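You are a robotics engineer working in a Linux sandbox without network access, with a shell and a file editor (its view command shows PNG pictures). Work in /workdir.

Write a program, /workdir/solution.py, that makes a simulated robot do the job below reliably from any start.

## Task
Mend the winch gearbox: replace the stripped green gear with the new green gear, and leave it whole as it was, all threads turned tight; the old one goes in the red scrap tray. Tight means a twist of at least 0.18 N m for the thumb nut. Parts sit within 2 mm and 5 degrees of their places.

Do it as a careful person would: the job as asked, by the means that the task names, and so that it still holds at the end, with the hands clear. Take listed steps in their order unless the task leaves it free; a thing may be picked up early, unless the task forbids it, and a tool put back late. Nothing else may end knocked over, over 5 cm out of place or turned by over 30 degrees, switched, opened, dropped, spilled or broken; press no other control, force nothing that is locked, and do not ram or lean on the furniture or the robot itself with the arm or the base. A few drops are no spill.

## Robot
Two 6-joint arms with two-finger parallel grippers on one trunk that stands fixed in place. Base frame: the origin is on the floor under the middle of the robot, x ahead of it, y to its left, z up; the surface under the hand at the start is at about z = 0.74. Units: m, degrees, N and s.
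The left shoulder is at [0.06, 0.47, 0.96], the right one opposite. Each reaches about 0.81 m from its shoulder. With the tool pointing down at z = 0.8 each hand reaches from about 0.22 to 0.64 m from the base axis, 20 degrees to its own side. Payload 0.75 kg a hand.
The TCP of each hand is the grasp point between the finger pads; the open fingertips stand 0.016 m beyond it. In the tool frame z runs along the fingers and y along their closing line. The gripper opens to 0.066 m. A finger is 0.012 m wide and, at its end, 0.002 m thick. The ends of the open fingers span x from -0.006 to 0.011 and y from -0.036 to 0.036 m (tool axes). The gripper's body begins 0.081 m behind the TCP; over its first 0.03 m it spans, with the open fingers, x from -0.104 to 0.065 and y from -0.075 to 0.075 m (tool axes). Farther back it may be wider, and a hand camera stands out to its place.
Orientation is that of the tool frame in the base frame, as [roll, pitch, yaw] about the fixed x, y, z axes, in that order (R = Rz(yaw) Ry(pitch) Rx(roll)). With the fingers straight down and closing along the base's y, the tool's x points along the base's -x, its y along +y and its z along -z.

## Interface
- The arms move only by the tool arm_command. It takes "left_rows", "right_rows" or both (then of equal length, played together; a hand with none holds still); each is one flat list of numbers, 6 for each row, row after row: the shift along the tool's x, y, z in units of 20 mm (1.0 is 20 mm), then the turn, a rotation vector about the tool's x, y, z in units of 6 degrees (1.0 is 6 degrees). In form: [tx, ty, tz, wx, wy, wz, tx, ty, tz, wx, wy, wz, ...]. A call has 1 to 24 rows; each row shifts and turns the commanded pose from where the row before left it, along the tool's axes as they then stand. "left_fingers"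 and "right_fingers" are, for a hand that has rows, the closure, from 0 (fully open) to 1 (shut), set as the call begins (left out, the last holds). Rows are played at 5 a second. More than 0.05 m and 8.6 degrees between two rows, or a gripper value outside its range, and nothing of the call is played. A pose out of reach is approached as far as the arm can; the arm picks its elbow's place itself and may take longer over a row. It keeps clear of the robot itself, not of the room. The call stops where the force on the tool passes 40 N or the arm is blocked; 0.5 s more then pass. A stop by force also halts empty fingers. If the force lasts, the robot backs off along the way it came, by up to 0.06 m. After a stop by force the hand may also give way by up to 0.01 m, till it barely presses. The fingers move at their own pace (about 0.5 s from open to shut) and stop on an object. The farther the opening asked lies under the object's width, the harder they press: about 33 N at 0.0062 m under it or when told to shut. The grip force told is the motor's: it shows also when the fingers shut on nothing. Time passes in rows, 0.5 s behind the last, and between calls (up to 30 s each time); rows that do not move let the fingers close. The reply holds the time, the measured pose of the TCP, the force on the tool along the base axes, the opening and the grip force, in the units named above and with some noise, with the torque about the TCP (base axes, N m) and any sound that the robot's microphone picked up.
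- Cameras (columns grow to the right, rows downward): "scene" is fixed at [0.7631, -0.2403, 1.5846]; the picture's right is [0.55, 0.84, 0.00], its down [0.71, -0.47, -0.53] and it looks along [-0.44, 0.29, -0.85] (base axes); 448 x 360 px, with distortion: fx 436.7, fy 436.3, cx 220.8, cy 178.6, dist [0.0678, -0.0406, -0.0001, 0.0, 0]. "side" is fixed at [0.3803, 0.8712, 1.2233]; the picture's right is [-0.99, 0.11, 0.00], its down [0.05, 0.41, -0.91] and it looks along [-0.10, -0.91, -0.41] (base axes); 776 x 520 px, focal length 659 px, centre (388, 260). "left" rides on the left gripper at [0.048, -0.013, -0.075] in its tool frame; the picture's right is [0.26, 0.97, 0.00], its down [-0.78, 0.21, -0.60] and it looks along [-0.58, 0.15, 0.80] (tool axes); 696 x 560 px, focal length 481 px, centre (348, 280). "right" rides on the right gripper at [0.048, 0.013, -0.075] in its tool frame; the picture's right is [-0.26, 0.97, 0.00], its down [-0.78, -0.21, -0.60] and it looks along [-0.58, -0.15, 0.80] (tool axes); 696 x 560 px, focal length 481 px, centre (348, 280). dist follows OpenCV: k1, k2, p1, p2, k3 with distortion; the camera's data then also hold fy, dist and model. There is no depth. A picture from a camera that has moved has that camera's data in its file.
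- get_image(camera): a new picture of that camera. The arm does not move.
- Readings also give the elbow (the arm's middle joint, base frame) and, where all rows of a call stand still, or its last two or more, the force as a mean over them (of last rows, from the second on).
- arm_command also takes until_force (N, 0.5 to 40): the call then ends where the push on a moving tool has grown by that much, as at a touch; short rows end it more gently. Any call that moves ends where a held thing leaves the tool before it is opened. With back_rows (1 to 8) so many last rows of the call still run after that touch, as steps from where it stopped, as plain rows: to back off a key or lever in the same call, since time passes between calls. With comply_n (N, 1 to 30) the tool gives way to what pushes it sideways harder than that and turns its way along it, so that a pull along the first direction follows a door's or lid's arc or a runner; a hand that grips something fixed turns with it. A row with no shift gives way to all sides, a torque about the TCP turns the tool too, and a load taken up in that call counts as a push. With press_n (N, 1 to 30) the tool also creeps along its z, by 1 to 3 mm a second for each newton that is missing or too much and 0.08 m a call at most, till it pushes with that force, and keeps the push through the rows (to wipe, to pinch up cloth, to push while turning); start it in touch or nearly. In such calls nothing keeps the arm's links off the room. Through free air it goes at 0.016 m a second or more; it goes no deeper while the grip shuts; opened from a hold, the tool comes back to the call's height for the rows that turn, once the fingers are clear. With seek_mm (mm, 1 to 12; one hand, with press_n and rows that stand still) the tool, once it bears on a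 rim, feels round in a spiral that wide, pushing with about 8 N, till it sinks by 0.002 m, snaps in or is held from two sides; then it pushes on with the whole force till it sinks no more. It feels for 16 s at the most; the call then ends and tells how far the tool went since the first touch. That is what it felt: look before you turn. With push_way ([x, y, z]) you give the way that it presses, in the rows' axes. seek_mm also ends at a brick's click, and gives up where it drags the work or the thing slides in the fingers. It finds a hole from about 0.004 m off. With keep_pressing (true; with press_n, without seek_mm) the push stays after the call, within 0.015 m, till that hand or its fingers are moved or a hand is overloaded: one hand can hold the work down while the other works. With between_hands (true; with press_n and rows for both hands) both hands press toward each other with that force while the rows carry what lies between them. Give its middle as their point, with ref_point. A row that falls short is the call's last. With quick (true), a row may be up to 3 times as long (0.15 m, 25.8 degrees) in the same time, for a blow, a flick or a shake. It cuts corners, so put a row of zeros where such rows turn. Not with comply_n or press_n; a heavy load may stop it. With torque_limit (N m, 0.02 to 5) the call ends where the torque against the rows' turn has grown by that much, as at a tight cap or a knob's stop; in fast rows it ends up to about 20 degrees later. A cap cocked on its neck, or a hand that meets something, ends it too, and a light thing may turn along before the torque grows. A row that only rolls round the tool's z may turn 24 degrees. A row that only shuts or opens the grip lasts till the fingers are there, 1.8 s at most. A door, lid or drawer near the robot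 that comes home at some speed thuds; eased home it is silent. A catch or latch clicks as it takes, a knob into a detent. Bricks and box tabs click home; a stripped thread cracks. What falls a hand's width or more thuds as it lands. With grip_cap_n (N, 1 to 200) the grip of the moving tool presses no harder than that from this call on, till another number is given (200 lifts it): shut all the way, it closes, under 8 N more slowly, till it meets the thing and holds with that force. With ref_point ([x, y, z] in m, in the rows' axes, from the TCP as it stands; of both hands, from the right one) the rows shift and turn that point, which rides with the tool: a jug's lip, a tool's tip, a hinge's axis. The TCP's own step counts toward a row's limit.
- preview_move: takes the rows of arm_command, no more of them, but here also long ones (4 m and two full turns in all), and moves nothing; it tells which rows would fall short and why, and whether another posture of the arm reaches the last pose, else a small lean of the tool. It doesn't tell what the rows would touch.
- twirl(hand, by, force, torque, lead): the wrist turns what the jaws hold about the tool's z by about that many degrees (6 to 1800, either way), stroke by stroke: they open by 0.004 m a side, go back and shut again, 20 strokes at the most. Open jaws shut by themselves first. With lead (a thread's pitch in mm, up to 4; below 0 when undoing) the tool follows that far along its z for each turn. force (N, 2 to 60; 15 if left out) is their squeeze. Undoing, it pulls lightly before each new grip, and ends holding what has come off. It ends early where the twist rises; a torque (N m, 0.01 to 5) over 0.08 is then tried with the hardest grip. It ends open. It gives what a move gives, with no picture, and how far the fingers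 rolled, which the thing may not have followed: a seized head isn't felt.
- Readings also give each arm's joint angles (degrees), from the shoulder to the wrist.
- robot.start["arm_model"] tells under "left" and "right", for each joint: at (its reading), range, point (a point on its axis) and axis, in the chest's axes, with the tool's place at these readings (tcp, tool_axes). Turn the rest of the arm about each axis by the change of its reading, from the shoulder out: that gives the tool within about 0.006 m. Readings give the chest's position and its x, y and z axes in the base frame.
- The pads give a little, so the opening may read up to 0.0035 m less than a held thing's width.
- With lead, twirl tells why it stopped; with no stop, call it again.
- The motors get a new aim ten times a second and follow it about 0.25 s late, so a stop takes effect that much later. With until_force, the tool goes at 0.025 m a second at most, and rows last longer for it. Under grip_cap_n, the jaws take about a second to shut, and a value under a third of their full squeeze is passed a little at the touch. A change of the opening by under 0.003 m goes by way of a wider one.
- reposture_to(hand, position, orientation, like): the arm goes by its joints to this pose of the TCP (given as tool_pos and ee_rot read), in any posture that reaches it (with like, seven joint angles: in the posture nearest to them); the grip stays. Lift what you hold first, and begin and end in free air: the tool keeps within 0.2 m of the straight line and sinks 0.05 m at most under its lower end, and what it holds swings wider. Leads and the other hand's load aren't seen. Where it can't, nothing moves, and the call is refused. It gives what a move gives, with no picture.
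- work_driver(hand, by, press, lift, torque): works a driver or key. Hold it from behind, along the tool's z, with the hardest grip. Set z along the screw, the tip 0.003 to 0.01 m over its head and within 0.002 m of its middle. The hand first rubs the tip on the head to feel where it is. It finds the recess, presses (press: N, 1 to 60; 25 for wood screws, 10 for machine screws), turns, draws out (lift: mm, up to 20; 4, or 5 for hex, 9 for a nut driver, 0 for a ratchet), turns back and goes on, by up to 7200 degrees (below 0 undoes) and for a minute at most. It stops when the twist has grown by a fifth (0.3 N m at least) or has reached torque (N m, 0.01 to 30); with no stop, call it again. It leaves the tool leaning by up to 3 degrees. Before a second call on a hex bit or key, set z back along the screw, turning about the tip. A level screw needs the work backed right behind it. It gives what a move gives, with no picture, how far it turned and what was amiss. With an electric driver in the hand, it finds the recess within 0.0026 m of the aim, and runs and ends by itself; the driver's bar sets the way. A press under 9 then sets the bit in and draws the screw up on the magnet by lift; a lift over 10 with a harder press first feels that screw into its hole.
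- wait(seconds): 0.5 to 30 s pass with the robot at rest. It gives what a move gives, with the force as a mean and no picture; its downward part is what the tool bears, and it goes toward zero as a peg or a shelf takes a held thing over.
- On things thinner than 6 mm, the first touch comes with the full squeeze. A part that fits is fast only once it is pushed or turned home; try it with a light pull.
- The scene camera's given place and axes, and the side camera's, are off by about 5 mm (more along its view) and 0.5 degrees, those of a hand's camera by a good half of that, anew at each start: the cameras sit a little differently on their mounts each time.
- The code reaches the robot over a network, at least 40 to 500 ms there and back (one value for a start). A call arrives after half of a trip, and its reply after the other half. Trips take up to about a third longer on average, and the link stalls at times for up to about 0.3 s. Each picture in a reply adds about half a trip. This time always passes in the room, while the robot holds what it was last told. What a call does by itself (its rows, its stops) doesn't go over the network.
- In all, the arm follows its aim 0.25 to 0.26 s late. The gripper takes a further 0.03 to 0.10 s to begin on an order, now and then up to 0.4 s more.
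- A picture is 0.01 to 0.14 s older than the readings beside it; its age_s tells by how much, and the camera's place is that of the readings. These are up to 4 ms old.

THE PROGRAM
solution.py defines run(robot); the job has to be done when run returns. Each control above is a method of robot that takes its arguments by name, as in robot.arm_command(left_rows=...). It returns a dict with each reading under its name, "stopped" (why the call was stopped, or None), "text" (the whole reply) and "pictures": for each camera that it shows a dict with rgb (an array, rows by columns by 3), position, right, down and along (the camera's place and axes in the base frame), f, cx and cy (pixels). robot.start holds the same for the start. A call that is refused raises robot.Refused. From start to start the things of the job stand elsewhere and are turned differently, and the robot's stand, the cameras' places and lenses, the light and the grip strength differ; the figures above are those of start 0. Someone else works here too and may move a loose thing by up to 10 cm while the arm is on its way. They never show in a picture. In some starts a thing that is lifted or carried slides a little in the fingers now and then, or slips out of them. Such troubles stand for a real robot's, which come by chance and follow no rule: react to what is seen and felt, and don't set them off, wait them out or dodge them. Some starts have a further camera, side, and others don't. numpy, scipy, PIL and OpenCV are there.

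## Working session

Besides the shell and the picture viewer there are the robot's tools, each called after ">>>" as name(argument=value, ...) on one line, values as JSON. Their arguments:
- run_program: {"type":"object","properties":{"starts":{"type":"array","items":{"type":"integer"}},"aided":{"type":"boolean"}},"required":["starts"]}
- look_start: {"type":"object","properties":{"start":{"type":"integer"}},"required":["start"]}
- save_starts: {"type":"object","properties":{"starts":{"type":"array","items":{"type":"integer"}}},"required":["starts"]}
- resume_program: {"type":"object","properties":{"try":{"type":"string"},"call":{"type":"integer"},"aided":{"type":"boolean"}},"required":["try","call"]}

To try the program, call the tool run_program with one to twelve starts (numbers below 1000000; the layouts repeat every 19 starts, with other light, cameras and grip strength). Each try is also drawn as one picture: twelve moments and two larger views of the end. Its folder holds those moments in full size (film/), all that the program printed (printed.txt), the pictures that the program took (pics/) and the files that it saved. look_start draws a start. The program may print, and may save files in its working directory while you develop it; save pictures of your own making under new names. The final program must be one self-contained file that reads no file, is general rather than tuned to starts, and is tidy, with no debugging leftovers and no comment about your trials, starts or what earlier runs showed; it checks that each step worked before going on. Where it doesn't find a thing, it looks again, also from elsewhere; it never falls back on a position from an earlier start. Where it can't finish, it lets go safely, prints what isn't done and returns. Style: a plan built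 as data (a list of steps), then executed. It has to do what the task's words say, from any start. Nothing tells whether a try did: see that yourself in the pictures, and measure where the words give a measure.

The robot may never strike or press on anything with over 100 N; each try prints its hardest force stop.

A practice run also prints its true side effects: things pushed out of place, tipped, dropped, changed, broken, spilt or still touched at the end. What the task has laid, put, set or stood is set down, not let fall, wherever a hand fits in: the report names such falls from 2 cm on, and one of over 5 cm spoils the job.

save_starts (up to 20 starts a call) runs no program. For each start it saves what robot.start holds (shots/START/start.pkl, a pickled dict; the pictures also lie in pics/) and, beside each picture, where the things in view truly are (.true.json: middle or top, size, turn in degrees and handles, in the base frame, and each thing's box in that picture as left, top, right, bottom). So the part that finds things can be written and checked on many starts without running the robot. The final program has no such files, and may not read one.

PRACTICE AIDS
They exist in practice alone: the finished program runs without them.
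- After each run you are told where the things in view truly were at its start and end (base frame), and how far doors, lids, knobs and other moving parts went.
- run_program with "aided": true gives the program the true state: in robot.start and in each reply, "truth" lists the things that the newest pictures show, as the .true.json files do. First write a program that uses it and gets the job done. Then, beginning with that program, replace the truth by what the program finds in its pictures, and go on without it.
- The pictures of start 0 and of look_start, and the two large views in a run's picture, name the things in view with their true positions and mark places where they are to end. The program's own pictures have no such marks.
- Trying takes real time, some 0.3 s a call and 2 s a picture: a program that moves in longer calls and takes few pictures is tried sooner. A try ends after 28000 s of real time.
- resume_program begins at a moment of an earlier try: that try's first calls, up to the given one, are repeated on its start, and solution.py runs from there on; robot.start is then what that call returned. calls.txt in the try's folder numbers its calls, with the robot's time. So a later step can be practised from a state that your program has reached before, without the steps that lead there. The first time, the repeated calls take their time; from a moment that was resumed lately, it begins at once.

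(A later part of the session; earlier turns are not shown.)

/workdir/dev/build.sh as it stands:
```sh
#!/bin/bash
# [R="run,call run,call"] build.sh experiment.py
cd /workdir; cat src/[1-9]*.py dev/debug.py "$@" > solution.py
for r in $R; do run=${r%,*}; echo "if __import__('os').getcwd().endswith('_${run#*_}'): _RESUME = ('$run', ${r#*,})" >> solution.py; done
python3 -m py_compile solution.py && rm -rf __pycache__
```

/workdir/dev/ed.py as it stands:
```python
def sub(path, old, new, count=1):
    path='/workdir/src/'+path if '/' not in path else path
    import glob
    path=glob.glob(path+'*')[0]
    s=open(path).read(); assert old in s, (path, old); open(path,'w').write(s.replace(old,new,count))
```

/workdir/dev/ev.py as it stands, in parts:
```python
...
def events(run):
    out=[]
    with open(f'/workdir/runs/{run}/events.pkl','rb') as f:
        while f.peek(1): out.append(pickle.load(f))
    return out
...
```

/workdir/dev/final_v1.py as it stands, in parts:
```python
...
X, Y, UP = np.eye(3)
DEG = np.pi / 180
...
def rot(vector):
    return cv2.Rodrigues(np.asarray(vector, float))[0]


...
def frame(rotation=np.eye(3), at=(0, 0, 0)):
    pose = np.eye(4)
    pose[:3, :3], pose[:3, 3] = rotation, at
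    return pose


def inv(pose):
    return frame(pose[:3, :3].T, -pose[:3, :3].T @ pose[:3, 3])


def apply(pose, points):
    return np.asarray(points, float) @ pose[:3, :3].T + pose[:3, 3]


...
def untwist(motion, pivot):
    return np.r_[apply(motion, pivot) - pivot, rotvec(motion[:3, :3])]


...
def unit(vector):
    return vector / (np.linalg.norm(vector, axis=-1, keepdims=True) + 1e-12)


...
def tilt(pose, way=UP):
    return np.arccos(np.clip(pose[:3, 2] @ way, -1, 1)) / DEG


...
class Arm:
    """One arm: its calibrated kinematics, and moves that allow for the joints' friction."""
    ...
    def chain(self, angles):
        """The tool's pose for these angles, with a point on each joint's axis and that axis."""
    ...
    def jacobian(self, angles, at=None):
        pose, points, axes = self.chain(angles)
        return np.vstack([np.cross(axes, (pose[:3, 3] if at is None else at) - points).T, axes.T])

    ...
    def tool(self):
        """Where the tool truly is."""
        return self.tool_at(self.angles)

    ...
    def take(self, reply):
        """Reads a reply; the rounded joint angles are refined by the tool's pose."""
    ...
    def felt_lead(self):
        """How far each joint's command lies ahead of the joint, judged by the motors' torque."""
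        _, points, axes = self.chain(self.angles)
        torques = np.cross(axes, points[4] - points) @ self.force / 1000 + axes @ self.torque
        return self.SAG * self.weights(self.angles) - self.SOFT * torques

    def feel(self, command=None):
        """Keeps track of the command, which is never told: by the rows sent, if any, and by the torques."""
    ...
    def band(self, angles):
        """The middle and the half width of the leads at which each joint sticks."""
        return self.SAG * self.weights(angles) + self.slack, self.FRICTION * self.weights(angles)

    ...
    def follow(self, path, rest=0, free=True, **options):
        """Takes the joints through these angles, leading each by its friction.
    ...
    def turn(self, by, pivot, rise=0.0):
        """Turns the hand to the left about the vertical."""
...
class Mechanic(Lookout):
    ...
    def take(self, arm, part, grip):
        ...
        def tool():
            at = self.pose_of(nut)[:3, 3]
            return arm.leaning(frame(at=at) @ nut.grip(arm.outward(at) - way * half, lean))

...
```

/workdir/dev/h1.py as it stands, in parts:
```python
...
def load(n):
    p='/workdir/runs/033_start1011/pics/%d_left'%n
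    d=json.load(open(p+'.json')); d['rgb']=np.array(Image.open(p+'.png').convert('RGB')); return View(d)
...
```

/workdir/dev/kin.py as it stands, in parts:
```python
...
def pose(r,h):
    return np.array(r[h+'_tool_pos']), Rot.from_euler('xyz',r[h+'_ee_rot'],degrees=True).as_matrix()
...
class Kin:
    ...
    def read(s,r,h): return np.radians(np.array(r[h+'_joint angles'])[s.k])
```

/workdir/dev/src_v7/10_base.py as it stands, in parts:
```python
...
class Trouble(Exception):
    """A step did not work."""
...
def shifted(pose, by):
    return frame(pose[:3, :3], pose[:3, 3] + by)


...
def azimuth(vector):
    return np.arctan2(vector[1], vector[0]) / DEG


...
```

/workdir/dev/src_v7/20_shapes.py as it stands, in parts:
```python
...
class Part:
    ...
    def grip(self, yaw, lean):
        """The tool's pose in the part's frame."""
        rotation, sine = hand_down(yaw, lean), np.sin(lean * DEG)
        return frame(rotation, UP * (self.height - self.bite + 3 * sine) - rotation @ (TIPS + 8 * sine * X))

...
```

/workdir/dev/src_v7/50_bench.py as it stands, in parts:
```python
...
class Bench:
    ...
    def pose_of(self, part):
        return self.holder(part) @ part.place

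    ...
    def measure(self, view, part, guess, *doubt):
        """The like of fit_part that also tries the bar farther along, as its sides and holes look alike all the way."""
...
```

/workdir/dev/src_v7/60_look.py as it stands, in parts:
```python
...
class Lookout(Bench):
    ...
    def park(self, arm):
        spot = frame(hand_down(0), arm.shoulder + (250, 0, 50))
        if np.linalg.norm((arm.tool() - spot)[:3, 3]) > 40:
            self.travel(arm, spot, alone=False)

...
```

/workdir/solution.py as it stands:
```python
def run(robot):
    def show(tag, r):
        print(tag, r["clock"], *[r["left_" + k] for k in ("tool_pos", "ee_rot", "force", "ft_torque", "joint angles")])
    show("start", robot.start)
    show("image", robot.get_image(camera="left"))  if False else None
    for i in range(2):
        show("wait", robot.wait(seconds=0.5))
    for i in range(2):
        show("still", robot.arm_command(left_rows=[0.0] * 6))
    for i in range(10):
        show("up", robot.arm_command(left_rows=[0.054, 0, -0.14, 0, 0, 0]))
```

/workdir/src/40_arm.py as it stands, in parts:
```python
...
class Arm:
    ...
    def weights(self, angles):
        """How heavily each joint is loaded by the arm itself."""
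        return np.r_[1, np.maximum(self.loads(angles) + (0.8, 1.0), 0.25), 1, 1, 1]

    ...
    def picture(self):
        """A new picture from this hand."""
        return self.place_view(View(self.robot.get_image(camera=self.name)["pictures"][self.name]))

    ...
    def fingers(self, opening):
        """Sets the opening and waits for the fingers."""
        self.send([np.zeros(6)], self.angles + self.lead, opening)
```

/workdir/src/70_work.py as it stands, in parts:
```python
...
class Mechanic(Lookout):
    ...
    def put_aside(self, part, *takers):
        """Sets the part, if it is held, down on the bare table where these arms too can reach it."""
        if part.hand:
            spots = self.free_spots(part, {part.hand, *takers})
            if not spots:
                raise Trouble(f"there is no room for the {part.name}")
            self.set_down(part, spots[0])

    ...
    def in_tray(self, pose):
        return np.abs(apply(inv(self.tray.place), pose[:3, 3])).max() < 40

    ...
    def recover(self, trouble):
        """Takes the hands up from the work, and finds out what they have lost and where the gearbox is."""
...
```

```bash
cd /workdir && cp dev/final_v1.py solution.py && cat > dev/h2.py <<'E'
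import sys, json, pickle, re; sys.path.insert(0,'/workdir')
exec(open('/workdir/dev/final_v1.py').read())
np.set_printoptions(precision=2, suppress=True, linewidth=200)
class R: pass
r=R(); r.start=pickle.load(open('/workdir/shots/4/start.pkl','rb'))
arm=Arm(r,'left',np.zeros(17))
def rd(l):
    v=[eval(x) for x in re.findall(r'\[[^\]]*\]',l)]
    return dict(zip(["left_"+k for k in ("tool_pos", "ee_rot", "force", "ft_torque", "joint angles")],v),left_width=0.027)
M=np.eye(4)
for l in open('/workdir/runs/036_start1011/printed.txt'):
    if not re.match('start|wait|still|up',l): continue
    arm.take(rd(l)); lead=arm.felt_lead()
    if l.startswith('up'): M=M@frame(at=(0.054*20,0,-0.14*20))
    c=arm.chain(arm.angles+lead)[0]@inv(M); t=arm.chain(arm.angles)[0]
    print(l.split()[0], 'lead',lead/DEG,'implied cmd0',c[:3,3], Rotation.from_matrix(c[:3,:3]).as_euler('xyz',degrees=True))
print('end of swing')
arm.take(rd("[0.4943, 0.0127, 0.8863] [-178.3, 33.6, 76.4] [-14.2, 10.4, 0.2] [0.03, -0.2, 0.09] [37.0, 57.2, 0.0, 36.6, 32.4, 75.7, -72.4]"))
lead=arm.felt_lead(); c=arm.chain(arm.angles+lead)[0]; print(lead/DEG, c[:3,3], Rotation.from_matrix(c[:3,:3]).as_euler('xyz',degrees=True), 'band', arm.band(arm.angles)[0]/DEG, arm.band(arm.angles)[1]/DEG)
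end=arm.angles.copy(); cend=end+lead
nutmid=np.array([4.3,0.6,25.4])+6.35*unit(np.array([-26,-1,-51.]))
print('nut by reading, end',apply(arm.tool(),nutmid),'true 491 4 857')
s=rd("[0.4809, 0.0144, 0.8514] [-175.1, 21.1, -161.7] [5.0, -8.9, 12.6] [0.38, 0.2, 0.1] [53.0, 55.6, 0.0, 42.8, -19.3, 70.8, 75.0]")
arm.take(s); print('nut by reading, start',apply(arm.tool(),nutmid),'true 487 8 839', 'axis', arm.tool()[:3,:3]@unit(np.array([-26,-1,-51.]))/DEG)
for off in ([0,0,0,0,0,0],[0,0,0,-4,0,0],[0,0,0,4,0,0],[0,0,0,0,4,0],[0,0,0,0,-4,0],[0,0,0,0,0,4]):
    arm.values[:6]=np.array(off)*DEG; arm.take(s); arm.feel()
    sent=[]
    arm.send=lambda rows,command,**k: sent.append((rows,command)) or True
    piv=apply(arm.tool(),nutmid); arm.stopped=None
    print(off,'start tilt %.1f'%tilt(arm.tool(),-UP), 'axis', arm.tool()[:3,:3]@unit(np.array([-26,-1,-51.]))/DEG,end=' ')
    arm.swings=lambda: True
    arm.turn(-120,piv,-0.4)
    print(len(sent[0][0]),'cmd end',sent[0][1]/DEG,'felt',cend/DEG)
E
python3 dev/h2.py
```

```text
start lead [-0.25  1.    1.    0.08 -0.35  0.24] implied cmd0 [479.57  19.96 834.93] [-176.65   20.46 -161.9 ]
wait lead [-0.47  0.88  0.87  0.06 -0.32  0.08] implied cmd0 [481.73  21.07 837.03] [-176.5    20.57 -161.81]
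wait lead [-0.25  0.75  0.79  0.06 -0.34  0.2 ] implied cmd0 [480.41  18.9  838.86] [-176.19   20.64 -161.83]
still lead [-0.21  0.92  0.88  0.15 -0.35  0.18] implied cmd0 [479.45  19.05 836.43] [-176.43   20.48 -161.96]
still lead [-0.28  0.8   0.77  0.04 -0.34 -0.08] implied cmd0 [480.73  19.22 838.46] [-176.34   20.67 -162.12]
up lead [-0.03  0.57  0.72  0.05 -0.08  0.17] implied cmd0 [480.57  18.02 838.85] [-176.22   20.66 -162.01]
up lead [ 0.01 -0.14  0.55  0.07 -0.16  0.16] implied cmd0 [483.49  16.25 845.36] [-175.23   20.96 -161.65]
up lead [ 0.24 -0.66  0.42  0.05 -0.26  0.15] implied cmd0 [484.29  14.28 849.78] [-174.41   21.27 -161.58]
up lead [ 0.41 -1.25  0.1   0.11 -0.01  0.12] implied cmd0 [485.67  12.12 855.74] [-173.66   21.44 -161.4 ]
up lead [ 0.29 -1.65  0.15  0.09 -0.1  -0.14] implied cmd0 [487.7   12.9  857.96] [-173.23   21.61 -161.18]
up lead [ 0.23 -1.92  0.04  0.05  0.23 -0.27] implied cmd0 [489.43  14.12 859.75] [-173.19   21.68 -161.02]
up lead [ 0.32 -2.09 -0.09  0.05  0.37  0.01] implied cmd0 [490.12  13.69 860.32] [-173.02   21.64 -160.68]
up lead [ 0.48 -2.18 -0.17  0.11  0.33  0.02] implied cmd0 [489.08  12.56 860.42] [-172.96   21.57 -160.68]
up lead [ 0.31 -2.19 -0.14  0.06  0.18  0.01] implied cmd0 [489.01  14.29 859.39] [-173.07   21.5  -160.61]
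up lead [ 0.43 -2.29 -0.27  0.1   0.32  0.08] implied cmd0 [488.29  13.75 859.44] [-173.11   21.43 -160.59]
end of swing
[-0.02 -0.52 -0.61  0.21  0.14  0.12] [495.77  11.03 895.84] [-179.22   34.21   75.93] band [ 0.   -1.2  -0.55  0.    0.    0.  ] [0.15 0.96 0.35 0.12 0.18 0.13]
nut by reading, end [491.94   3.23 869.07] true 491 4 857
nut by reading, start [486.78  15.1  832.47] true 487 8 839 axis [ 4.57  5.06 56.89]
[0, 0, 0, 0, 0, 0] start tilt 21.7 axis [ 4.57  5.06 56.89] 23 cmd end [ 39.59  66.47  19.95  21.02  87.14 -63.17] felt [ 36.99  56.68  36.    32.59  75.84 -72.28]
[0, 0, 0, -4, 0, 0] start tilt 25.1 axis [ 1.46  2.66 57.22] 23 cmd end [ 37.39  62.46  27.94  28.33  81.92 -68.35] felt [ 36.99  56.68  36.    32.59  75.84 -72.28]
[0, 0, 0, 4, 0, 0] start tilt 18.4 axis [ 7.63  7.48 56.29] Traceback (most recent call last):
  File "/workdir/dev/h2.py", line 32, in <module>
    arm.turn(-120,piv,-0.4)
    ~~~~~~~~^^^^^^^^^^^^^^^
  File "<string>", line 1148, in turn
Trouble: the left hand cannot swing that far
```

```bash
cd /workdir && cat > solution.py <<'E'
def run(robot):
    def show(tag, r):
        print(tag, r["clock"], *[r["left_" + k] for k in ("tool_pos", "ee_rot", "force", "ft_torque", "joint angles")])
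    show("start", robot.start)
    for tag, n, s in (("up", 12, 1), ("down", 14, -1), ("up", 6, 1)):
        for i in range(n):
            show(tag, robot.arm_command(left_rows=[-0.036 * s, -0.008 * s, -0.093 * s, 0, 0, 0]))
E
```

```text
(no output)
```

>>> resume_program(try="033_start1011", call=480, aided=true)

```text
start 1011: the program ran to its end; ended at 985 s after 32 calls; force stops 0; side effects: winch nut a is still touched; picture: runs/037_start1011/film.png
truly, at the start (base frame, m): gearbox case middle [0.479, -0.094, 0.786], turned -97.0 degrees; orange gear middle [0.481, -0.076, 0.795], turned -97.0 degrees; green gear middle [0.461, 0.157, 0.765], turned 129.0 degrees; blue drum gear middle [0.472, -0.148, 0.804], turned -97.0 degrees; bridge bar middle [0.479, -0.094, 0.822], turned -97.0 degrees; thumb nut middle [0.492, 0.005, 0.832], turned -97.0 degrees; thumb nut middle [0.466, -0.194, 0.832], turned -97.0 degrees; stripped green gear middle [0.479, -0.113, 0.8], turned -97.0 degrees; winch scrap top [0.466, -0.357, 0.744], turned -81.0 degrees; peg board middle [0.447, 0.209, 0.752], turned -85.0 degrees; thirty-six-tooth gear middle [0.63, 0.011, 0.747], turned -78.0 degrees; twenty-four-tooth gear middle [0.63, 0.07, 0.747], turned -50.0 degrees; forty-tooth gear middle [0.63, 0.129, 0.747], turned -126.0 degrees; red scrap tray middle [0.466, -0.357, 0.755], turned -81.0 degrees; gears tray middle [0.66, 0.07, 0.76], turned -90.0 degrees; forty-tooth gear middle [0.69, 0.07, 0.747], turned -95.0 degrees
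truly, at the end (base frame, m): gearbox case middle [0.479, -0.091, 0.786], turned -95.0 degrees; orange gear middle [0.48, -0.073, 0.795], turned -95.0 degrees; green gear middle [0.477, -0.109, 0.8], turned 70.0 degrees; blue drum gear middle [0.474, -0.145, 0.804], turned -101.0 degrees; bridge bar middle [0.479, -0.091, 0.822], turned -95.0 degrees; thumb nut middle [0.487, 0.009, 0.839], turned 23.0 degrees; thumb nut middle [0.372, -0.076, 0.747], turned 128.0 degrees; stripped green gear middle [0.472, -0.357, 0.761], turned -112.0 degrees; winch scrap top [0.466, -0.357, 0.744], turned -81.0 degrees; thirty-six-tooth gear middle [0.63, 0.011, 0.747], turned -78.0 degrees; twenty-four-tooth gear middle [0.63, 0.07, 0.747], turned -50.0 degrees; gears tray middle [0.66, 0.07, 0.76], turned -90.0 degrees; forty-tooth gear middle [0.63, 0.129, 0.747], turned -126.0 degrees; peg board middle [0.447, 0.209, 0.752], turned -85.0 degrees; forty-tooth gear middle [0.69, 0.07, 0.747], turned -95.0 degrees; model wheel middle [0.644, -0.15, 0.755], turned -58.0 degrees
, 73.2, 74.0]
down 968.6 [0.4798, 0.0164, 0.8581] [-175.9, 20.5, -162.1] [2.1, -3.1, 2.0] [0.27, 0.17, 0.1] [52.9, 55.5, 0.0, 41.4, -18.6, 73.0, 74.0]
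down 969.6 [0.4801, 0.0154, 0.8573] [-175.7, 20.5, -162.0] [4.7, -6.7, 3.2] [0.26, 0.14, 0.07] [52.9, 55.5, 0.0, 41.5, -18.6, 72.6, 74.1]
down 970.5 [0.4796, 0.0162, 0.8547] [-175.8, 20.4, -162.0] [3.0, -4.8, 1.0] [0.16, 0.18, 0.07] [52.9, 55.5, 0.0, 42.0, -18.6, 72.3, 74.2]
down 971.5 [0.4798, 0.0158, 0.8546] [-175.6, 20.5, -161.9] [3.6, -5.4, 1.3] [0.23, 0.14, 0.08] [52.9, 55.6, 0.0, 42.0, -18.6, 72.1, 74.3]
down 972.5 [0.4801, 0.0155, 0.8543] [-175.5, 20.5, -161.9] [-0.1, -0.1, 2.9] [0.24, 0.21, 0.07] [52.9, 55.6, 0.0, 42.0, -18.6, 72.0, 74.3]
down 973.4 [0.4798, 0.0149, 0.8517] [-175.3, 20.5, -161.7] [0.5, -2.0, 2.1] [0.12, 0.15, 0.07] [52.9, 55.6, 0.0, 42.4, -18.6, 71.5, 74.7]
down 974.4 [0.4799, 0.0148, 0.8516] [-175.3, 20.5, -161.7] [3.4, -4.9, 5.8] [0.25, 0.35, 0.05] [52.9, 55.7, 0.0, 42.4, -18.7, 71.4, 74.7]
down 975.3 [0.4801, 0.0147, 0.8513] [-175.4, 20.8, -161.8] [5.3, -10.0, 10.4] [0.32, 0.29, 0.14] [53.0, 55.7, 0.0, 42.4, -19.0, 71.3, 74.8]
down 976.3 [0.4801, 0.0147, 0.8513] [-175.3, 20.9, -161.8] [4.3, -8.6, 10.3] [0.3, 0.26, 0.12] [53.0, 55.7, 0.0, 42.5, -19.1, 71.3, 74.8]
down 977.2 [0.4803, 0.0147, 0.8514] [-175.3, 21.0, -161.8] [2.6, -7.0, 13.3] [0.46, 0.24, 0.12] [53.1, 55.6, 0.0, 42.7, -19.2, 71.1, 74.9]
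down 978.2 [0.4803, 0.0147, 0.8513] [-175.3, 21.1, -162.0] [1.6, -6.8, 14.5] [0.55, 0.27, 0.16] [53.1, 55.5, 0.0, 42.8, -19.3, 71.0, 74.8]
down 979.2 [0.4803, 0.0147, 0.8513] [-175.3, 21.2, -162.0] [0.8, -4.9, 16.2] [0.57, 0.25, 0.15] [53.1, 55.5, 0.0, 42.9, -19.4, 70.9, 74.8]
up 980.1 [0.4803, 0.0147, 0.8513] [-175.3, 21.2, -162.0] [-1.3, -1.7, 14.6] [0.43, 0.12, 0.11] [53.1, 55.5, 0.0, 43.0, -19.4, 70.9, 74.8]
up 981.1 [0.4803, 0.0148, 0.8514] [-175.3, 21.2, -162.0] [-3.0, 1.7, 12.8] [0.25, -0.06, 0.01] [53.1, 55.5, 0.0, 43.0, -19.4, 70.9, 74.8]
up 982.1 [0.4802, 0.0148, 0.8514] [-175.3, 21.2, -162.0] [-5.2, 3.9, 8.6] [0.09, -0.24, -0.09] [53.1, 55.4, 0.0, 43.0, -19.4, 70.9, 74.8]
up 983.0 [0.4801, 0.0149, 0.8515] [-175.3, 21.1, -162.0] [-5.8, 7.5, 6.5] [0.01, -0.31, -0.09] [53.1, 55.4, 0.0, 43.0, -19.3, 70.9, 74.8]
up 984.0 [0.4801, 0.015, 0.8516] [-175.4, 21.1, -162.1] [-7.2, 9.0, 5.0] [0.0, -0.37, -0.08] [53.1, 55.4, 0.0, 43.0, -19.3, 70.9, 74.7]
up 985.0 [0.48, 0.015, 0.8517] [-175.4, 21.0, -162.2] [-8.6, 10.5, 2.5] [-0.11, -0.35, -0.09] [53.1, 55.4, 0.0, 43.0, -19.2, 71.0, 74.6]
```

```bash
cd /workdir && cp dev/final_v1.py solution.py && cat > dev/h3.py <<'E'
import sys, json, pickle, re; sys.path.insert(0,'/workdir')
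exec(open('/workdir/dev/final_v1.py').read())
np.set_printoptions(precision=2, suppress=True, linewidth=200)
class R: pass
r=R(); r.start=pickle.load(open('/workdir/shots/4/start.pkl','rb'))
arm=Arm(r,'left',np.zeros(17))
def rd(l):
    v=[eval(x) for x in re.findall(r'\[[^\]]*\]',l)]
    return dict(zip(["left_"+k for k in ("tool_pos", "ee_rot", "force", "ft_torque", "joint angles")],v),left_width=0.027)
M=np.eye(4)
for l in open(sys.argv[1]):
    if not re.match('start|wait|still|up|down',l): continue
    arm.take(rd(l)); lead=arm.felt_lead()
    s={'up':1,'down':-1}.get(l.split()[0],0)
    M=M@frame(at=20*s*np.array((-0.036,-0.008,-0.093)))
    c=arm.chain(arm.angles+lead)[0]@inv(M); t=arm.chain(arm.angles)[0]
    print(l.split()[0], 'z %.1f'%t[2,3],'lead',lead/DEG,'implied cmd0',c[:3,3])
E
python3 dev/h3.py runs/037_start1011/printed.txt
```

```text
start z 851.4 lead [-0.25  1.    1.    0.08 -0.35  0.24] implied cmd0 [479.57  19.96 834.93]
up z 851.4 lead [-0.48  0.71  0.61  0.19 -0.    0.2 ] implied cmd0 [481.72  20.75 838.08]
up z 851.4 lead [-0.22  0.32  0.32  0.25  0.22  0.22] implied cmd0 [480.27  17.92 841.74]
up z 851.5 lead [-0.2  -0.11 -0.26  0.29  0.26  0.13] implied cmd0 [481.73  15.29 847.72]
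up z 851.7 lead [-0.07 -0.53 -0.57  0.21  0.21  0.19] implied cmd0 [481.92  12.92 852.43]
up z 851.7 lead [ 0.06 -0.78 -0.66  0.17  0.28  0.08] implied cmd0 [481.22  11.82 853.65]
up z 851.8 lead [-0.   -0.98 -0.67  0.2   0.3   0.1 ] implied cmd0 [481.72  11.89 853.92]
up z 852.4 lead [ 0.01 -1.17 -0.8   0.18  0.33  0.1 ] implied cmd0 [482.13  11.21 855.31]
up z 853.5 lead [ 0.18 -1.55 -0.97  0.15  0.31 -0.03] implied cmd0 [481.65   9.05 859.7 ]
up z 856.7 lead [-0.19 -1.06 -0.59  0.16  0.13  0.21] implied cmd0 [483.1   13.96 853.3 ]
up z 859.7 lead [ 0.1  -0.76 -0.77  0.14  0.24 -0.13] implied cmd0 [480.78  12.03 852.1 ]
up z 859.2 lead [ 0.13 -1.49 -0.71  0.15  0.14  0.24] implied cmd0 [481.12  10.72 857.21]
up z 859.1 lead [ 0.06 -1.45 -0.94  0.13  0.23  0.05] implied cmd0 [481.84  11.56 855.95]
down z 858.4 lead [ 0.16 -1.71 -0.44  0.1  -0.24  0.08] implied cmd0 [481.07  10.92 857.44]
down z 858.3 lead [-0.05 -1.53 -0.72  0.06 -0.26  0.05] implied cmd0 [483.49  11.78 859.1 ]
down z 858.1 lead [-0.   -1.   -0.38  0.02 -0.27  0.04] implied cmd0 [482.17  12.83 853.21]
down z 857.3 lead [-0.04 -0.87 -0.15  0.05 -0.24  0.14] implied cmd0 [481.87  13.05 851.68]
down z 854.7 lead [-0.08 -1.23 -0.43 -0.08 -0.2  -0.01] implied cmd0 [483.11  13.15 856.68]
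down z 854.6 lead [-0.05 -1.2  -0.39  0.02 -0.22  0.05] implied cmd0 [482.83  12.3  857.93]
down z 854.3 lead [-0.   -0.7  -0.32 -0.05 -0.26  0.12] implied cmd0 [482.25  12.69 853.91]
down z 851.7 lead [-0.14 -0.87 -0.33 -0.08 -0.16 -0.08] implied cmd0 [483.17  13.25 855.27]
down z 851.6 lead [-0.03 -0.29  0.1  -0.2  -0.32  0.24] implied cmd0 [481.35  14.29 848.56]
down z 851.3 lead [-0.32  0.51  0.74 -0.09 -0.36 -0.03] implied cmd0 [481.04  19.41 837.77]
down z 851.3 lead [-0.32  0.55  0.71 -0.07 -0.33  0.02] implied cmd0 [480.98  19.37 839.5 ]
down z 851.4 lead [-0.4   1.2   0.99  0.1  -0.42  0.29] implied cmd0 [479.95  21.43 832.93]
down z 851.4 lead [-0.53  1.44  1.09  0.14 -0.5   0.27] implied cmd0 [480.48  22.74 831.79]
down z 851.3 lead [-0.42  1.84  1.26  0.18 -0.5   0.35] implied cmd0 [478.68  23.17 828.41]
up z 851.3 lead [-0.39  1.69  1.07  0.22 -0.35  0.27] implied cmd0 [478.62  22.5  829.04]
up z 851.4 lead [-0.28  1.51  0.89  0.29 -0.13  0.36] implied cmd0 [477.9   21.42 829.91]
up z 851.5 lead [-0.41  0.8   0.42  0.39  0.07  0.49] implied cmd0 [480.28  20.04 837.97]
up z 851.5 lead [-0.06  0.5   0.15  0.4   0.15  0.35] implied cmd0 [478.28  16.36 840.84]
up z 851.6 lead [-0.1   0.26 -0.05  0.46  0.18  0.28] implied cmd0 [479.16  15.71 842.57]
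up z 851.7 lead [-0.15 -0.18 -0.36  0.34  0.24  0.15] implied cmd0 [480.86  14.78 847.25]
```

```bash
cd /workdir && cat > dev/h4.py <<'E'
"""True command after each press, from the free-air readings that follow."""
import sys, json, pickle, re, glob; sys.path.insert(0,'/workdir')
exec(open('/workdir/dev/final_v1.py').read())
np.set_printoptions(precision=2, suppress=True, linewidth=220)
def load(run):
    out=[]
    with open(run+'/events.pkl','rb') as f:
        while f.peek(1):
            e=pickle.load(f); e[2].pop('pictures',None); e[2].pop('truth',None); out.append(e)
    return out
class R: pass
base=pickle.load(open('/workdir/shots/4/start.pkl','rb'))
def ik(arm,pose,seed):
    a=seed.copy()
    for _ in range(6):
        now=arm.chain(a)[0]; a+=np.linalg.lstsq(arm.jacobian(a),untwist(pose@inv(now),now[:3,3]),rcond=None)[0]
    return a
out=[]
for run in sorted(glob.glob('runs/032_*'))+sorted(glob.glob('runs/031_*')):
    ev=load(run)
    for name in ('left','right'):
        r=R(); r.start=base; arm=Arm(r,name,np.zeros(17))
        recs=[]; seg=0; M=np.eye(4)
        for i,(what,args,rep) in enumerate(ev):
            if what!='arm_command' or name+'_rows' not in args: continue
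            arm.take(rep)
            if 'press_n' in args or rep.get('stopped'): seg+=1; M=np.eye(4)
            else:
                for row in np.reshape(args[name+'_rows'],(-1,6)): M=M@frame(rot(row[3:]*6*DEG),row[:3]*20)
            arm.slack=np.zeros(6)
            mid,half=arm.band(arm.angles)
            recs.append(dict(run=run,arm=name,i=i,seg=seg,M=M,angles=arm.angles.copy(),felt=arm.felt_lead(),mid=mid,half=half,press={k:v for k,v in args.items() if k in('press_n','seek_mm','push_way')},F=arm.force,T=arm.torque,nrows=len(args[name+'_rows'])//6))
        for s in range(seg+1):
            rs=[x for x in recs if x['seg']==s]
            for k,x in enumerate(rs):
                near=[y for y in rs[max(0,k-14):k+15] if (np.abs(y['felt']-y['mid'])<y['half']+np.array([.3,.35,.3,.4,.4,.6])*DEG).all() and np.linalg.norm(y['angles'][:3]-x['angles'][:3])<0.8]
                x['true']=None
                if len(near)>=3 and (x['press'] or (k+1==len(rs)) or k%7==0 or abs(x['felt']-x['mid'])[2]>0.9*DEG):
                    ls=[ik(arm,arm.chain(y['angles']+y['felt'])[0]@inv(y['M'])@x['M'],x['angles'])-x['angles'] for y in near]
                    x['true']=np.median(ls,0); x['n']=len(near)
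        out+=recs
    print(run,len(out),flush=True)
pickle.dump(out,open('dev/h4.pkl','wb'))
E
time python3 dev/h4.py | tail -1; cat > dev/h5.py <<'E'
import pickle, numpy as np
np.set_printoptions(precision=2, suppress=True, linewidth=220); DEG=np.pi/180
R=pickle.load(open('dev/h4.pkl','rb'))
P=[(k,x) for k,x in enumerate(R) if x['press'] and x['true'] is not None]
print(len(P), 'of', sum(bool(x['press']) for x in R))
E=np.array([(x['felt']-x['true'])/DEG for _,x in P]); print('after press: felt-true mean',E.mean(0),'sd',E.std(0))
for k,x in P[:28]: print(x['run'][-8:],x['i'],x['press'].get('press_n'),x['press'].get('seek_mm'),'felt-mid',(x['felt']-x['mid'])/DEG,'true-mid',(x['true']-x['mid'])/DEG,'F',x['F'])
Q=[x for x in R if x['true'] is not None]
ex=np.array([(x['felt']-x['mid'])[2]/DEG for x in Q]); E=np.array([(x['felt']-x['true'])/DEG for x in Q])
for lo in np.arange(-1.5,2.6,0.25):
    m=(ex>=lo)&(ex<lo+0.25)
    if m.sum()>3: print('elbow felt-mid %.2f n %d'%(lo,m.sum()),'err',np.median(E[m],0),'sd',E[m].std(0))
E
python3 dev/h5.py
```

```text
runs/031_start118 8229
94 of 100
after press: felt-true mean [ 0.01  0.54  0.38 -0.01  0.09 -0.  ] sd [0.2  0.39 0.43 0.23 0.4  0.28]
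start111 250 5 None felt-mid [-0.02  1.29 -0.01 -0.15  0.18 -0.47] true-mid [ 0.02  0.79  0.26  0.14 -0.34 -0.56] F [-8.  10.5  5. ]
start111 307 4 None felt-mid [ 0.12  1.2   0.47  0.05  0.24 -0.01] true-mid [ 0.16  0.51  0.34 -0.02 -0.2  -0.32] F [-2.6  4.4  5.1]
start111 333 4 None felt-mid [ 0.07  1.27  0.38 -0.14 -0.07 -0.24] true-mid [-0.06  0.86 -0.1   0.04 -0.16  0.06] F [-4.3  4.1  6.1]
start111 282 5 None felt-mid [ 0.12  1.57  0.53 -0.2  -0.24  0.03] true-mid [ 0.14  1.66  0.16 -0.1   0.14  0.58] F [-3.2 -6.7  7.5]
start111 407 4 None felt-mid [-0.09  1.19  0.73  0.17 -0.21 -0.06] true-mid [-0.05  1.08  0.13  0.13  0.12 -0.3 ] F [-0.1  0.8  7. ]
start112 263 5 None felt-mid [-0.12  1.87  1.12  0.05 -0.25 -0.23] true-mid [-0.11  0.69  0.73 -0.03 -0.86 -0.48] F [ 0.5 -2.3  9.9]
start112 344 4 None felt-mid [ 0.01  1.28  0.25  0.21  0.35 -0.23] true-mid [-0.1   0.89  0.37  0.05 -0.29 -0.4 ] F [-8.3  9.2  3.6]
start112 289 5 None felt-mid [-0.15  1.58  0.8  -0.04 -0.24  0.14] true-mid [-0.05  0.84  0.28 -0.06 -0.14  0.44] F [-1.5 -0.8  9.2]
start112 316 4 None felt-mid [0.17 1.86 1.15 0.14 0.08 0.1 ] true-mid [ 0.07  0.83 -0.01  0.04 -0.23  0.09] F [ 1.  -0.1  9.3]
start112 417 4 None felt-mid [-0.04  1.18  0.3   0.33  0.04  0.08] true-mid [-0.15  0.77  0.18  0.03  0.36 -0.1 ] F [-3.6 -4.6  6. ]
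start113 320 4 None felt-mid [-0.1   0.78  0.02 -0.09  0.39 -0.15] true-mid [-0.15  0.78  0.02 -0.11  0.39 -0.15] F [-10.1  11.8   0.9]
start113 346 4 None felt-mid [ 0.09  1.19  0.41 -0.28 -0.06  0.18] true-mid [ 0.27  1.03  0.18 -0.21 -0.16  0.09] F [-3.   4.   5.7]
start113 289 5 None felt-mid [-0.19  1.93  1.55  0.33 -0.27  0.33] true-mid [-0.11  1.05  0.38  0.   -0.42  0.76] F [ 6.5  8.1 11.3]
start113 418 4 None felt-mid [-0.11  1.28  0.51  0.16 -0.06  0.01] true-mid [-0.09  1.1  -0.04  0.15 -0.03 -0.13] F [-3.7 -2.7  6. ]
start114 271 5 None felt-mid [-0.16  1.38  0.92  0.16  0.23 -0.24] true-mid [-0.    1.24 -0.43 -0.16  0.81 -0.4 ] F [ 0.3 -1.7  6.4]
start114 323 4 None felt-mid [ 0.36  1.07  0.12  0.01  0.3  -0.24] true-mid [ 0.28  1.02 -0.22  0.07  0.4  -0.29] F [-8.4 11.5  2.7]
start114 349 4 None felt-mid [-0.23  1.34  0.27  0.2   0.27 -0.1 ] true-mid [-0.03  0.89  0.16 -0.14  0.01  0.01] F [-9.5  5.8  4.4]
start114 297 5 None felt-mid [ 0.01  1.42  0.87 -0.17 -0.14  0.25] true-mid [ 0.04  1.02 -0.17 -0.33  0.47  0.29] F [1.4 1.6 7.4]
start114 428 4 None felt-mid [ 0.23  1.45  0.39 -0.32 -0.09  0.04] true-mid [ 0.14  1.24 -0.24  0.27  0.02  0.29] F [-4.5 -7.9  6.1]
start115 283 5 None felt-mid [-0.02  1.68  0.73 -0.02  0.04  0.19] true-mid [ 0.06  0.93  0.41 -0.09 -0.05  0.33] F [-3.5 -2.6  8.6]
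start115 309 5 4 felt-mid [ 0.24  2.5  -0.04 -0.07  0.27 -0.12] true-mid [ 0.42  1.45 -0.68 -0.01 -0.71  0.32] F [-18.3 -13.5  10.7]
start115 340 4 None felt-mid [ 0.13  1.42  0.83  0.14 -0.23 -0.12] true-mid [ 0.09  0.75  0.52  0.14 -0.69  0.02] F [ 0.7 -0.3  8.1]
start115 367 4 None felt-mid [-0.09  1.53  0.97 -0.15 -0.22  0.  ] true-mid [-0.24  0.73  0.51  0.13 -0.4  -0.01] F [3.6 4.3 8.6]
start115 441 4 None felt-mid [0.02 0.89 0.42 0.04 0.1  0.05] true-mid [ 0.1   0.67  0.23 -0.17  0.04  0.06] F [-1.9 -1.2  4.6]
start116 257 5 None felt-mid [ 0.07  1.67  1.19 -0.12 -0.31 -0.4 ] true-mid [ 0.08  0.86  0.28 -0.08 -0.04 -0.58] F [ 2.5 -3.2 10.2]
start116 281 5 None felt-mid [-0.01  1.91  0.34 -0.18  0.15 -0.33] true-mid [-0.02  1.03 -0.14  0.05  0.02 -0.7 ] F [-9.6 13.8  7.4]
start116 349 4 None felt-mid [ 0.1   0.99  0.9  -0.07 -0.06  0.1 ] true-mid [ 0.17  0.88  0.35 -0.07  0.12  0.17] F [ 1.9 -1.5  7.6]
start116 429 4 None felt-mid [ 0.    1.46  0.74  0.12 -0.22 -0.17] true-mid [-0.08  0.65  0.76 -0.11 -0.84 -0.11] F [-1.  -1.3  7.5]
elbow felt-mid -1.50 n 13 err [-0.03 -0.77 -0.63  0.05 -0.27  0.04] sd [0.13 0.17 0.23 0.31 0.26 0.31]
elbow felt-mid -1.25 n 18 err [ 0.06 -0.35 -1.03  0.01  0.46  0.06] sd [0.16 0.41 0.49 0.33 0.38 0.31]
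elbow felt-mid -1.00 n 6 err [ 0.1  -0.38 -0.8  -0.02  0.28  0.05] sd [0.09 0.21 0.32 0.14 0.22 0.26]
elbow felt-mid -0.75 n 122 err [-0.03 -0.02 -0.17  0.    0.04  0.01] sd [0.16 0.23 0.37 0.2  0.29 0.31]
elbow felt-mid -0.50 n 166 err [ 0.    0.   -0.15  0.    0.05 -0.01] sd [0.16 0.23 0.32 0.19 0.26 0.27]
elbow felt-mid -0.25 n 242 err [-0.01  0.03 -0.09  0.    0.04 -0.  ] sd [0.12 0.29 0.36 0.2  0.28 0.31]
elbow felt-mid 0.00 n 241 err [-0.   -0.04  0.07  0.   -0.06  0.  ] sd [0.12 0.27 0.29 0.19 0.26 0.32]
elbow felt-mid 0.25 n 343 err [ 0.   -0.    0.07  0.02 -0.01 -0.01] sd [0.16 0.31 0.31 0.19 0.27 0.33]
elbow felt-mid 0.50 n 94 err [ 0.02  0.19  0.27  0.03 -0.03 -0.07] sd [0.16 0.32 0.32 0.19 0.29 0.3 ]
elbow felt-mid 0.75 n 70 err [ 0.02  0.61  0.57  0.    0.07 -0.05] sd [0.12 0.32 0.25 0.21 0.34 0.35]
elbow felt-mid 1.00 n 60 err [-0.04  0.79  0.8   0.03  0.1  -0.05] sd [0.13 0.41 0.28 0.29 0.52 0.38]
elbow felt-mid 1.25 n 45 err [ 0.02  0.97  0.89 -0.09  0.26  0.01] sd [0.22 0.41 0.45 0.44 0.48 0.27]
elbow felt-mid 1.50 n 31 err [0.04 1.55 1.1  0.11 0.77 0.09] sd [0.15 0.42 0.34 0.8  0.57 0.42]
elbow felt-mid 1.75 n 10 err [-0.    1.4   1.39  0.52  0.6   0.55] sd [0.12 0.44 0.27 0.82 0.37 0.28]
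elbow felt-mid 2.00 n 6 err [-0.01  1.38  1.58  0.65  0.72  0.45] sd [0.1  0.37 0.14 0.51 0.36 0.25]
real	0m46.839s
user	0m44.997s
sys	0m0.568s
```

```bash
cd /workdir && cat > dev/h6.py <<'E'
import pickle, numpy as np
exec(open('/workdir/dev/final_v1.py').read())
np.set_printoptions(precision=2, suppress=True, linewidth=220)
R=[x for x in pickle.load(open('dev/h4.pkl','rb')) if x['true'] is not None]
class Q: pass
r=Q(); r.start=pickle.load(open('/workdir/shots/4/start.pkl','rb'))
arms={n:Arm(r,n,np.zeros(17)) for n in ('left','right')}
for j in range(6):
    f=np.array([(x['felt']-x['mid'])[j] for x in R])/DEG; t=np.array([(x['true']-x['mid'])[j] for x in R])/DEG; h=np.median([x['half'][j] for x in R])/DEG
    print('joint',j,'half %.2f'%h, ' '.join('%.2f:%.2f(%d)'%(np.median(f[m]),np.median(t[m]),m.sum()) for lo in np.arange(-2.4,3,0.3) for m in [(f>=lo)&(f<lo+0.3)] if m.sum()>4))
for x in R: x['J']=arms[x['arm']].jacobian(x['angles'])
for wide in (0,0.1,0.2):
  for share in (1,0.5,0.35,0.2,0.1,0):
    out=[]
    for sel in (lambda x:x['press'], lambda x:not x['press'] and (x['felt']-x['mid'])[2]>0.8*DEG, lambda x: abs(x['felt']-x['mid'])[2]<0.6*DEG):
        E=[]
        for x in R:
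            if sel(x):
                d=x['felt']-x['mid']; c=np.clip(d,-x['half']-wide*DEG,x['half']+wide*DEG); s=np.array([1,share,share,1,1,1])
                E.append((x['J']@(x['mid']+c+s*(d-c)-x['true']))[:3])
        E=np.array(E); out.append('z %.1f +- %.1f xy %.1f'%(E[:,2].mean(),E[:,2].std(),np.sqrt((E[:,:2]**2).sum(1).mean())))
    print(wide,share,' | '.join(out))
E
python3 dev/h6.py
```

```text
joint 0 half 0.15 -0.35:-0.34(9) -0.07:-0.02(781) 0.06:0.02(697)
joint 1 half 0.81 -1.33:-1.17(48) -1.03:-1.02(101) -0.76:-0.80(85) -0.46:-0.48(131) -0.14:-0.06(164) 0.16:0.03(164) 0.45:0.49(315) 0.69:0.62(132) 1.07:0.66(75) 1.35:0.78(69) 1.64:0.84(42) 1.91:0.92(39) 2.25:1.15(14) 2.54:1.61(15) 2.85:1.56(10) 3.19:1.83(17)
joint 2 half 0.32 -1.64:-0.82(20) -1.35:-0.81(14) -1.04:-0.05(22) -0.63:-0.40(47) -0.46:-0.32(204) -0.14:-0.03(280) 0.15:0.03(292) 0.41:0.33(347) 0.73:0.29(62) 1.00:0.34(95) 1.34:0.46(57) 1.61:0.49(34) 1.92:0.46(12)
joint 3 half 0.12 -1.07:-0.68(8) -0.36:-0.01(27) -0.11:-0.04(693) 0.11:0.02(691) 0.36:0.02(48) 0.82:0.17(12) 0.94:0.18(6)
joint 4 half 0.18 -0.68:-1.15(10) -0.33:-0.26(84) -0.21:-0.11(694) 0.20:0.09(611) 0.35:0.04(43) 0.70:0.54(12) 1.04:0.38(18) 1.36:0.40(11) 1.55:0.36(9)
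joint 5 half 0.13 -1.01:-1.73(6) -0.66:-1.02(9) -0.36:-0.30(71) -0.11:-0.05(664) 0.10:0.06(615) 0.38:0.25(78) 0.71:1.04(12) 1.08:1.14(11) 1.32:1.57(7) 1.68:2.48(5)
0 1 z -6.8 +- 4.5 xy 4.7 | z -12.9 +- 5.4 xy 9.9 | z -0.2 +- 2.4 xy 1.7
0 0.5 z -3.2 +- 2.6 xy 3.3 | z -4.7 +- 2.8 xy 5.2 | z -0.3 +- 2.0 xy 1.6
0 0.35 z -2.1 +- 2.2 xy 3.0 | z -2.2 +- 3.4 xy 4.0 | z -0.3 +- 2.0 xy 1.6
0 0.2 z -1.0 +- 2.0 xy 2.8 | z 0.2 +- 4.5 xy 3.2 | z -0.4 +- 2.0 xy 1.6
0 0.1 z -0.3 +- 2.0 xy 2.7 | z 1.9 +- 5.3 xy 3.0 | z -0.4 +- 2.0 xy 1.6
0 0 z 0.5 +- 2.1 xy 2.7 | z 3.5 +- 6.2 xy 3.1 | z -0.4 +- 2.1 xy 1.6
0.1 1 z -6.8 +- 4.5 xy 4.7 | z -12.9 +- 5.4 xy 9.9 | z -0.2 +- 2.4 xy 1.7
0.1 0.5 z -3.8 +- 2.7 xy 3.5 | z -5.4 +- 2.8 xy 5.6 | z -0.3 +- 2.1 xy 1.6
0.1 0.35 z -2.9 +- 2.3 xy 3.2 | z -3.1 +- 3.4 xy 4.4 | z -0.3 +- 2.0 xy 1.6
0.1 0.2 z -2.0 +- 2.0 xy 3.0 | z -0.8 +- 4.4 xy 3.5 | z -0.3 +- 2.0 xy 1.6
0.1 0.1 z -1.4 +- 2.0 xy 2.9 | z 0.7 +- 5.2 xy 3.1 | z -0.3 +- 2.0 xy 1.6
0.1 0 z -0.8 +- 2.0 xy 2.8 | z 2.2 +- 6.1 xy 3.0 | z -0.3 +- 2.0 xy 1.6
0.2 1 z -6.8 +- 4.5 xy 4.7 | z -12.9 +- 5.4 xy 9.9 | z -0.2 +- 2.4 xy 1.7
0.2 0.5 z -4.4 +- 2.8 xy 3.7 | z -6.0 +- 2.8 xy 5.9 | z -0.2 +- 2.1 xy 1.7
0.2 0.35 z -3.6 +- 2.4 xy 3.4 | z -3.9 +- 3.4 xy 4.8 | z -0.2 +- 2.1 xy 1.6
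0.2 0.2 z -2.9 +- 2.1 xy 3.2 | z -1.9 +- 4.4 xy 3.9 | z -0.2 +- 2.1 xy 1.6
0.2 0.1 z -2.4 +- 2.0 xy 3.1 | z -0.5 +- 5.2 xy 3.5 | z -0.2 +- 2.0 xy 1.6
0.2 0 z -1.9 +- 2.0 xy 3.0 | z 0.9 +- 6.0 xy 3.2 | z -0.2 +- 2.0 xy 1.6
```

```bash
cd /workdir && python3 - <<'E'
import sys; sys.path.insert(0,'dev')
from ed import sub
sub('40', '''    SAG = np.array([0, -1.25, -0.55, 0, 0, 0]) * DEG              # give under the arm's own weight
''', '''    YIELD = np.array([1, 0.25, 0.25, 1, 1, 1])                    # its share for a torque beyond the friction
    SAG = np.array([0, -1.25, -0.55, 0, 0, 0]) * DEG              # give under the arm's own weight
''')
sub('40', '''        return self.SAG * self.weights(self.angles) - self.SOFT * torques
''', '''        weights, give = self.weights(self.angles), -self.SOFT * torques
        stuck = np.clip(give, -self.FRICTION * weights, self.FRICTION * weights)
        return self.SAG * weights + stuck + self.YIELD * (give - stuck)
''')
sub('40', '''        """Turns the hand to the left about the vertical."""
        start = self.tool()
''', '''        """Turns the hand to the left about the vertical; swung to the right, it bears down a little."""
        start = shifted(self.tool(), -3 * UP * (by < 0))
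''')
sub('60', '''    def check_hold(self, part, view):
        """Measures how a part sits in the fingers."""
        arm = part.hand
        if arm.opening < part.width - 5:
            raise Trouble(f"the {part.name} is not in the fingers")
        pose, score = self.measure(view, part, self.pose_of(part), 1.5, 2.5)
        if score < 0.36:
            slid = self.measure(view, part, self.pose_of(part), 4, 8)
            pose, score = slid if slid[1] > score + 0.04 else (pose, score)
        if score < 0.23:
            raise Trouble(f"the {part.name} does not show in the fingers")
        self.put(part, pose, arm)
        say("      in hand", part.place[:3, 3], part.place[:3, 2] / DEG, "open %.1f" % arm.opening, rel(self, part))
''', '''    def measure_hold(self, part, view):
        """Measures how a part sits in the fingers; tells whether it shows there."""
        arm = part.hand
        if arm.opening < part.width - 5:
            raise Trouble(f"the {part.name} is not in the fingers")
        facing = azimuth(np.cross(inv(part.place)[:3, 1], UP))
        usual = [inv(part.grip(facing, lean)) for lean in (8, 26)]
        if abs(apply(part.place, part.middle)[2] - TIPS[2]) > part.height + 5:
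            part.place = usual[0]
        pose, score = self.measure(view, part, self.pose_of(part), 1.5, 2.5)
        for place, margin in zip([part.place] + usual, (0.04, 0.1, 0.1)):
            if score < 0.36:
                slid = self.measure(view, part, arm.tool() @ place, 4, 8)
                pose, score = slid if slid[1] > score + margin else (pose, score)
        if score > 0.23:
            self.put(part, pose, arm)
        say("      in hand %.2f" % score, part.place[:3, 3], part.place[:3, 2] / DEG, "open %.1f" % arm.opening, rel(self, part))
        return score > 0.23

    def check_hold(self, part, view):
        if not self.measure_hold(part, view):
            raise Trouble(f"the {part.name} does not show in the fingers")
''')
sub('70', '''        view = arm.picture()
        self.check_hold(part, view)
        if self.in_tray(spot):
''', '''        view = arm.picture()
        self.measure_hold(part, view)
        if self.in_tray(spot):
''')
sub('70', '''    def stand_clear(self):
        for arm in self.arms:
            if arm.holding:
                self.put_aside(arm.holding)
            self.park(arm)
''', '''    def empty_hands(self):
        for arm in self.arms:
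            if arm.holding:
                self.put_aside(arm.holding)

    def stand_clear(self):
        self.empty_hands()
        for arm in self.arms:
            self.park(arm)
''')
sub('90', '''    """Does a step, trying again after a mishap; tells whether it worked."""
    _, action, name = step
    mishap = None
    for _ in range(TRIES):
        try:
            if mishap:
                mechanic.recover(mishap)
''', '''    """Does a step, trying again after a mishap, every third time with empty hands; tells whether it worked."""
    _, action, name = step
    mishap = None
    for attempt in range(TRIES):
        try:
            if mishap:
                mechanic.recover(mishap)
                if attempt % 3 == 0:
                    mechanic.empty_hands()
''')
E
grep -h "in hand" runs/032_*/log.txt | python3 -c "
import sys,re,numpy as np
v=np.array([[float(x) for x in ' '.join(re.findall(r'\[([^\]]*)\]',l)[:2]).split()] for l in sys.stdin]); print(len(v), np.percentile(v[:,2],[0,1,10,50,90,99,100]))"
```

```text
381 [14.97  15.966 17.05  21.62  37.44  39.062 43.21 ]
```

```bash
cd /workdir && python3 - <<'E'
import sys; sys.path.insert(0,'dev')
from ed import sub
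sub('60', '> part.height + 5:', '> part.height + part.length / 2:')
E
python3 dev/final.py && cp solution.py dev/final_v2.py && dev/build.sh && python3 -c "print([ (n,n%19) for n in (2000,2010,2018,2029,2037,2048,2056,2067)])"; python3 -c "print([n for n in range(2000,2100) if n%19 in (4,15)])"
```

```text
undefined []
unused local hides {'eye'}
2094 lines
[(2000, 5), (2010, 15), (2018, 4), (2029, 15), (2037, 4), (2048, 15), (2056, 4), (2067, 15)]
[2010, 2018, 2029, 2037, 2048, 2056, 2067, 2075, 2086, 2094]
```

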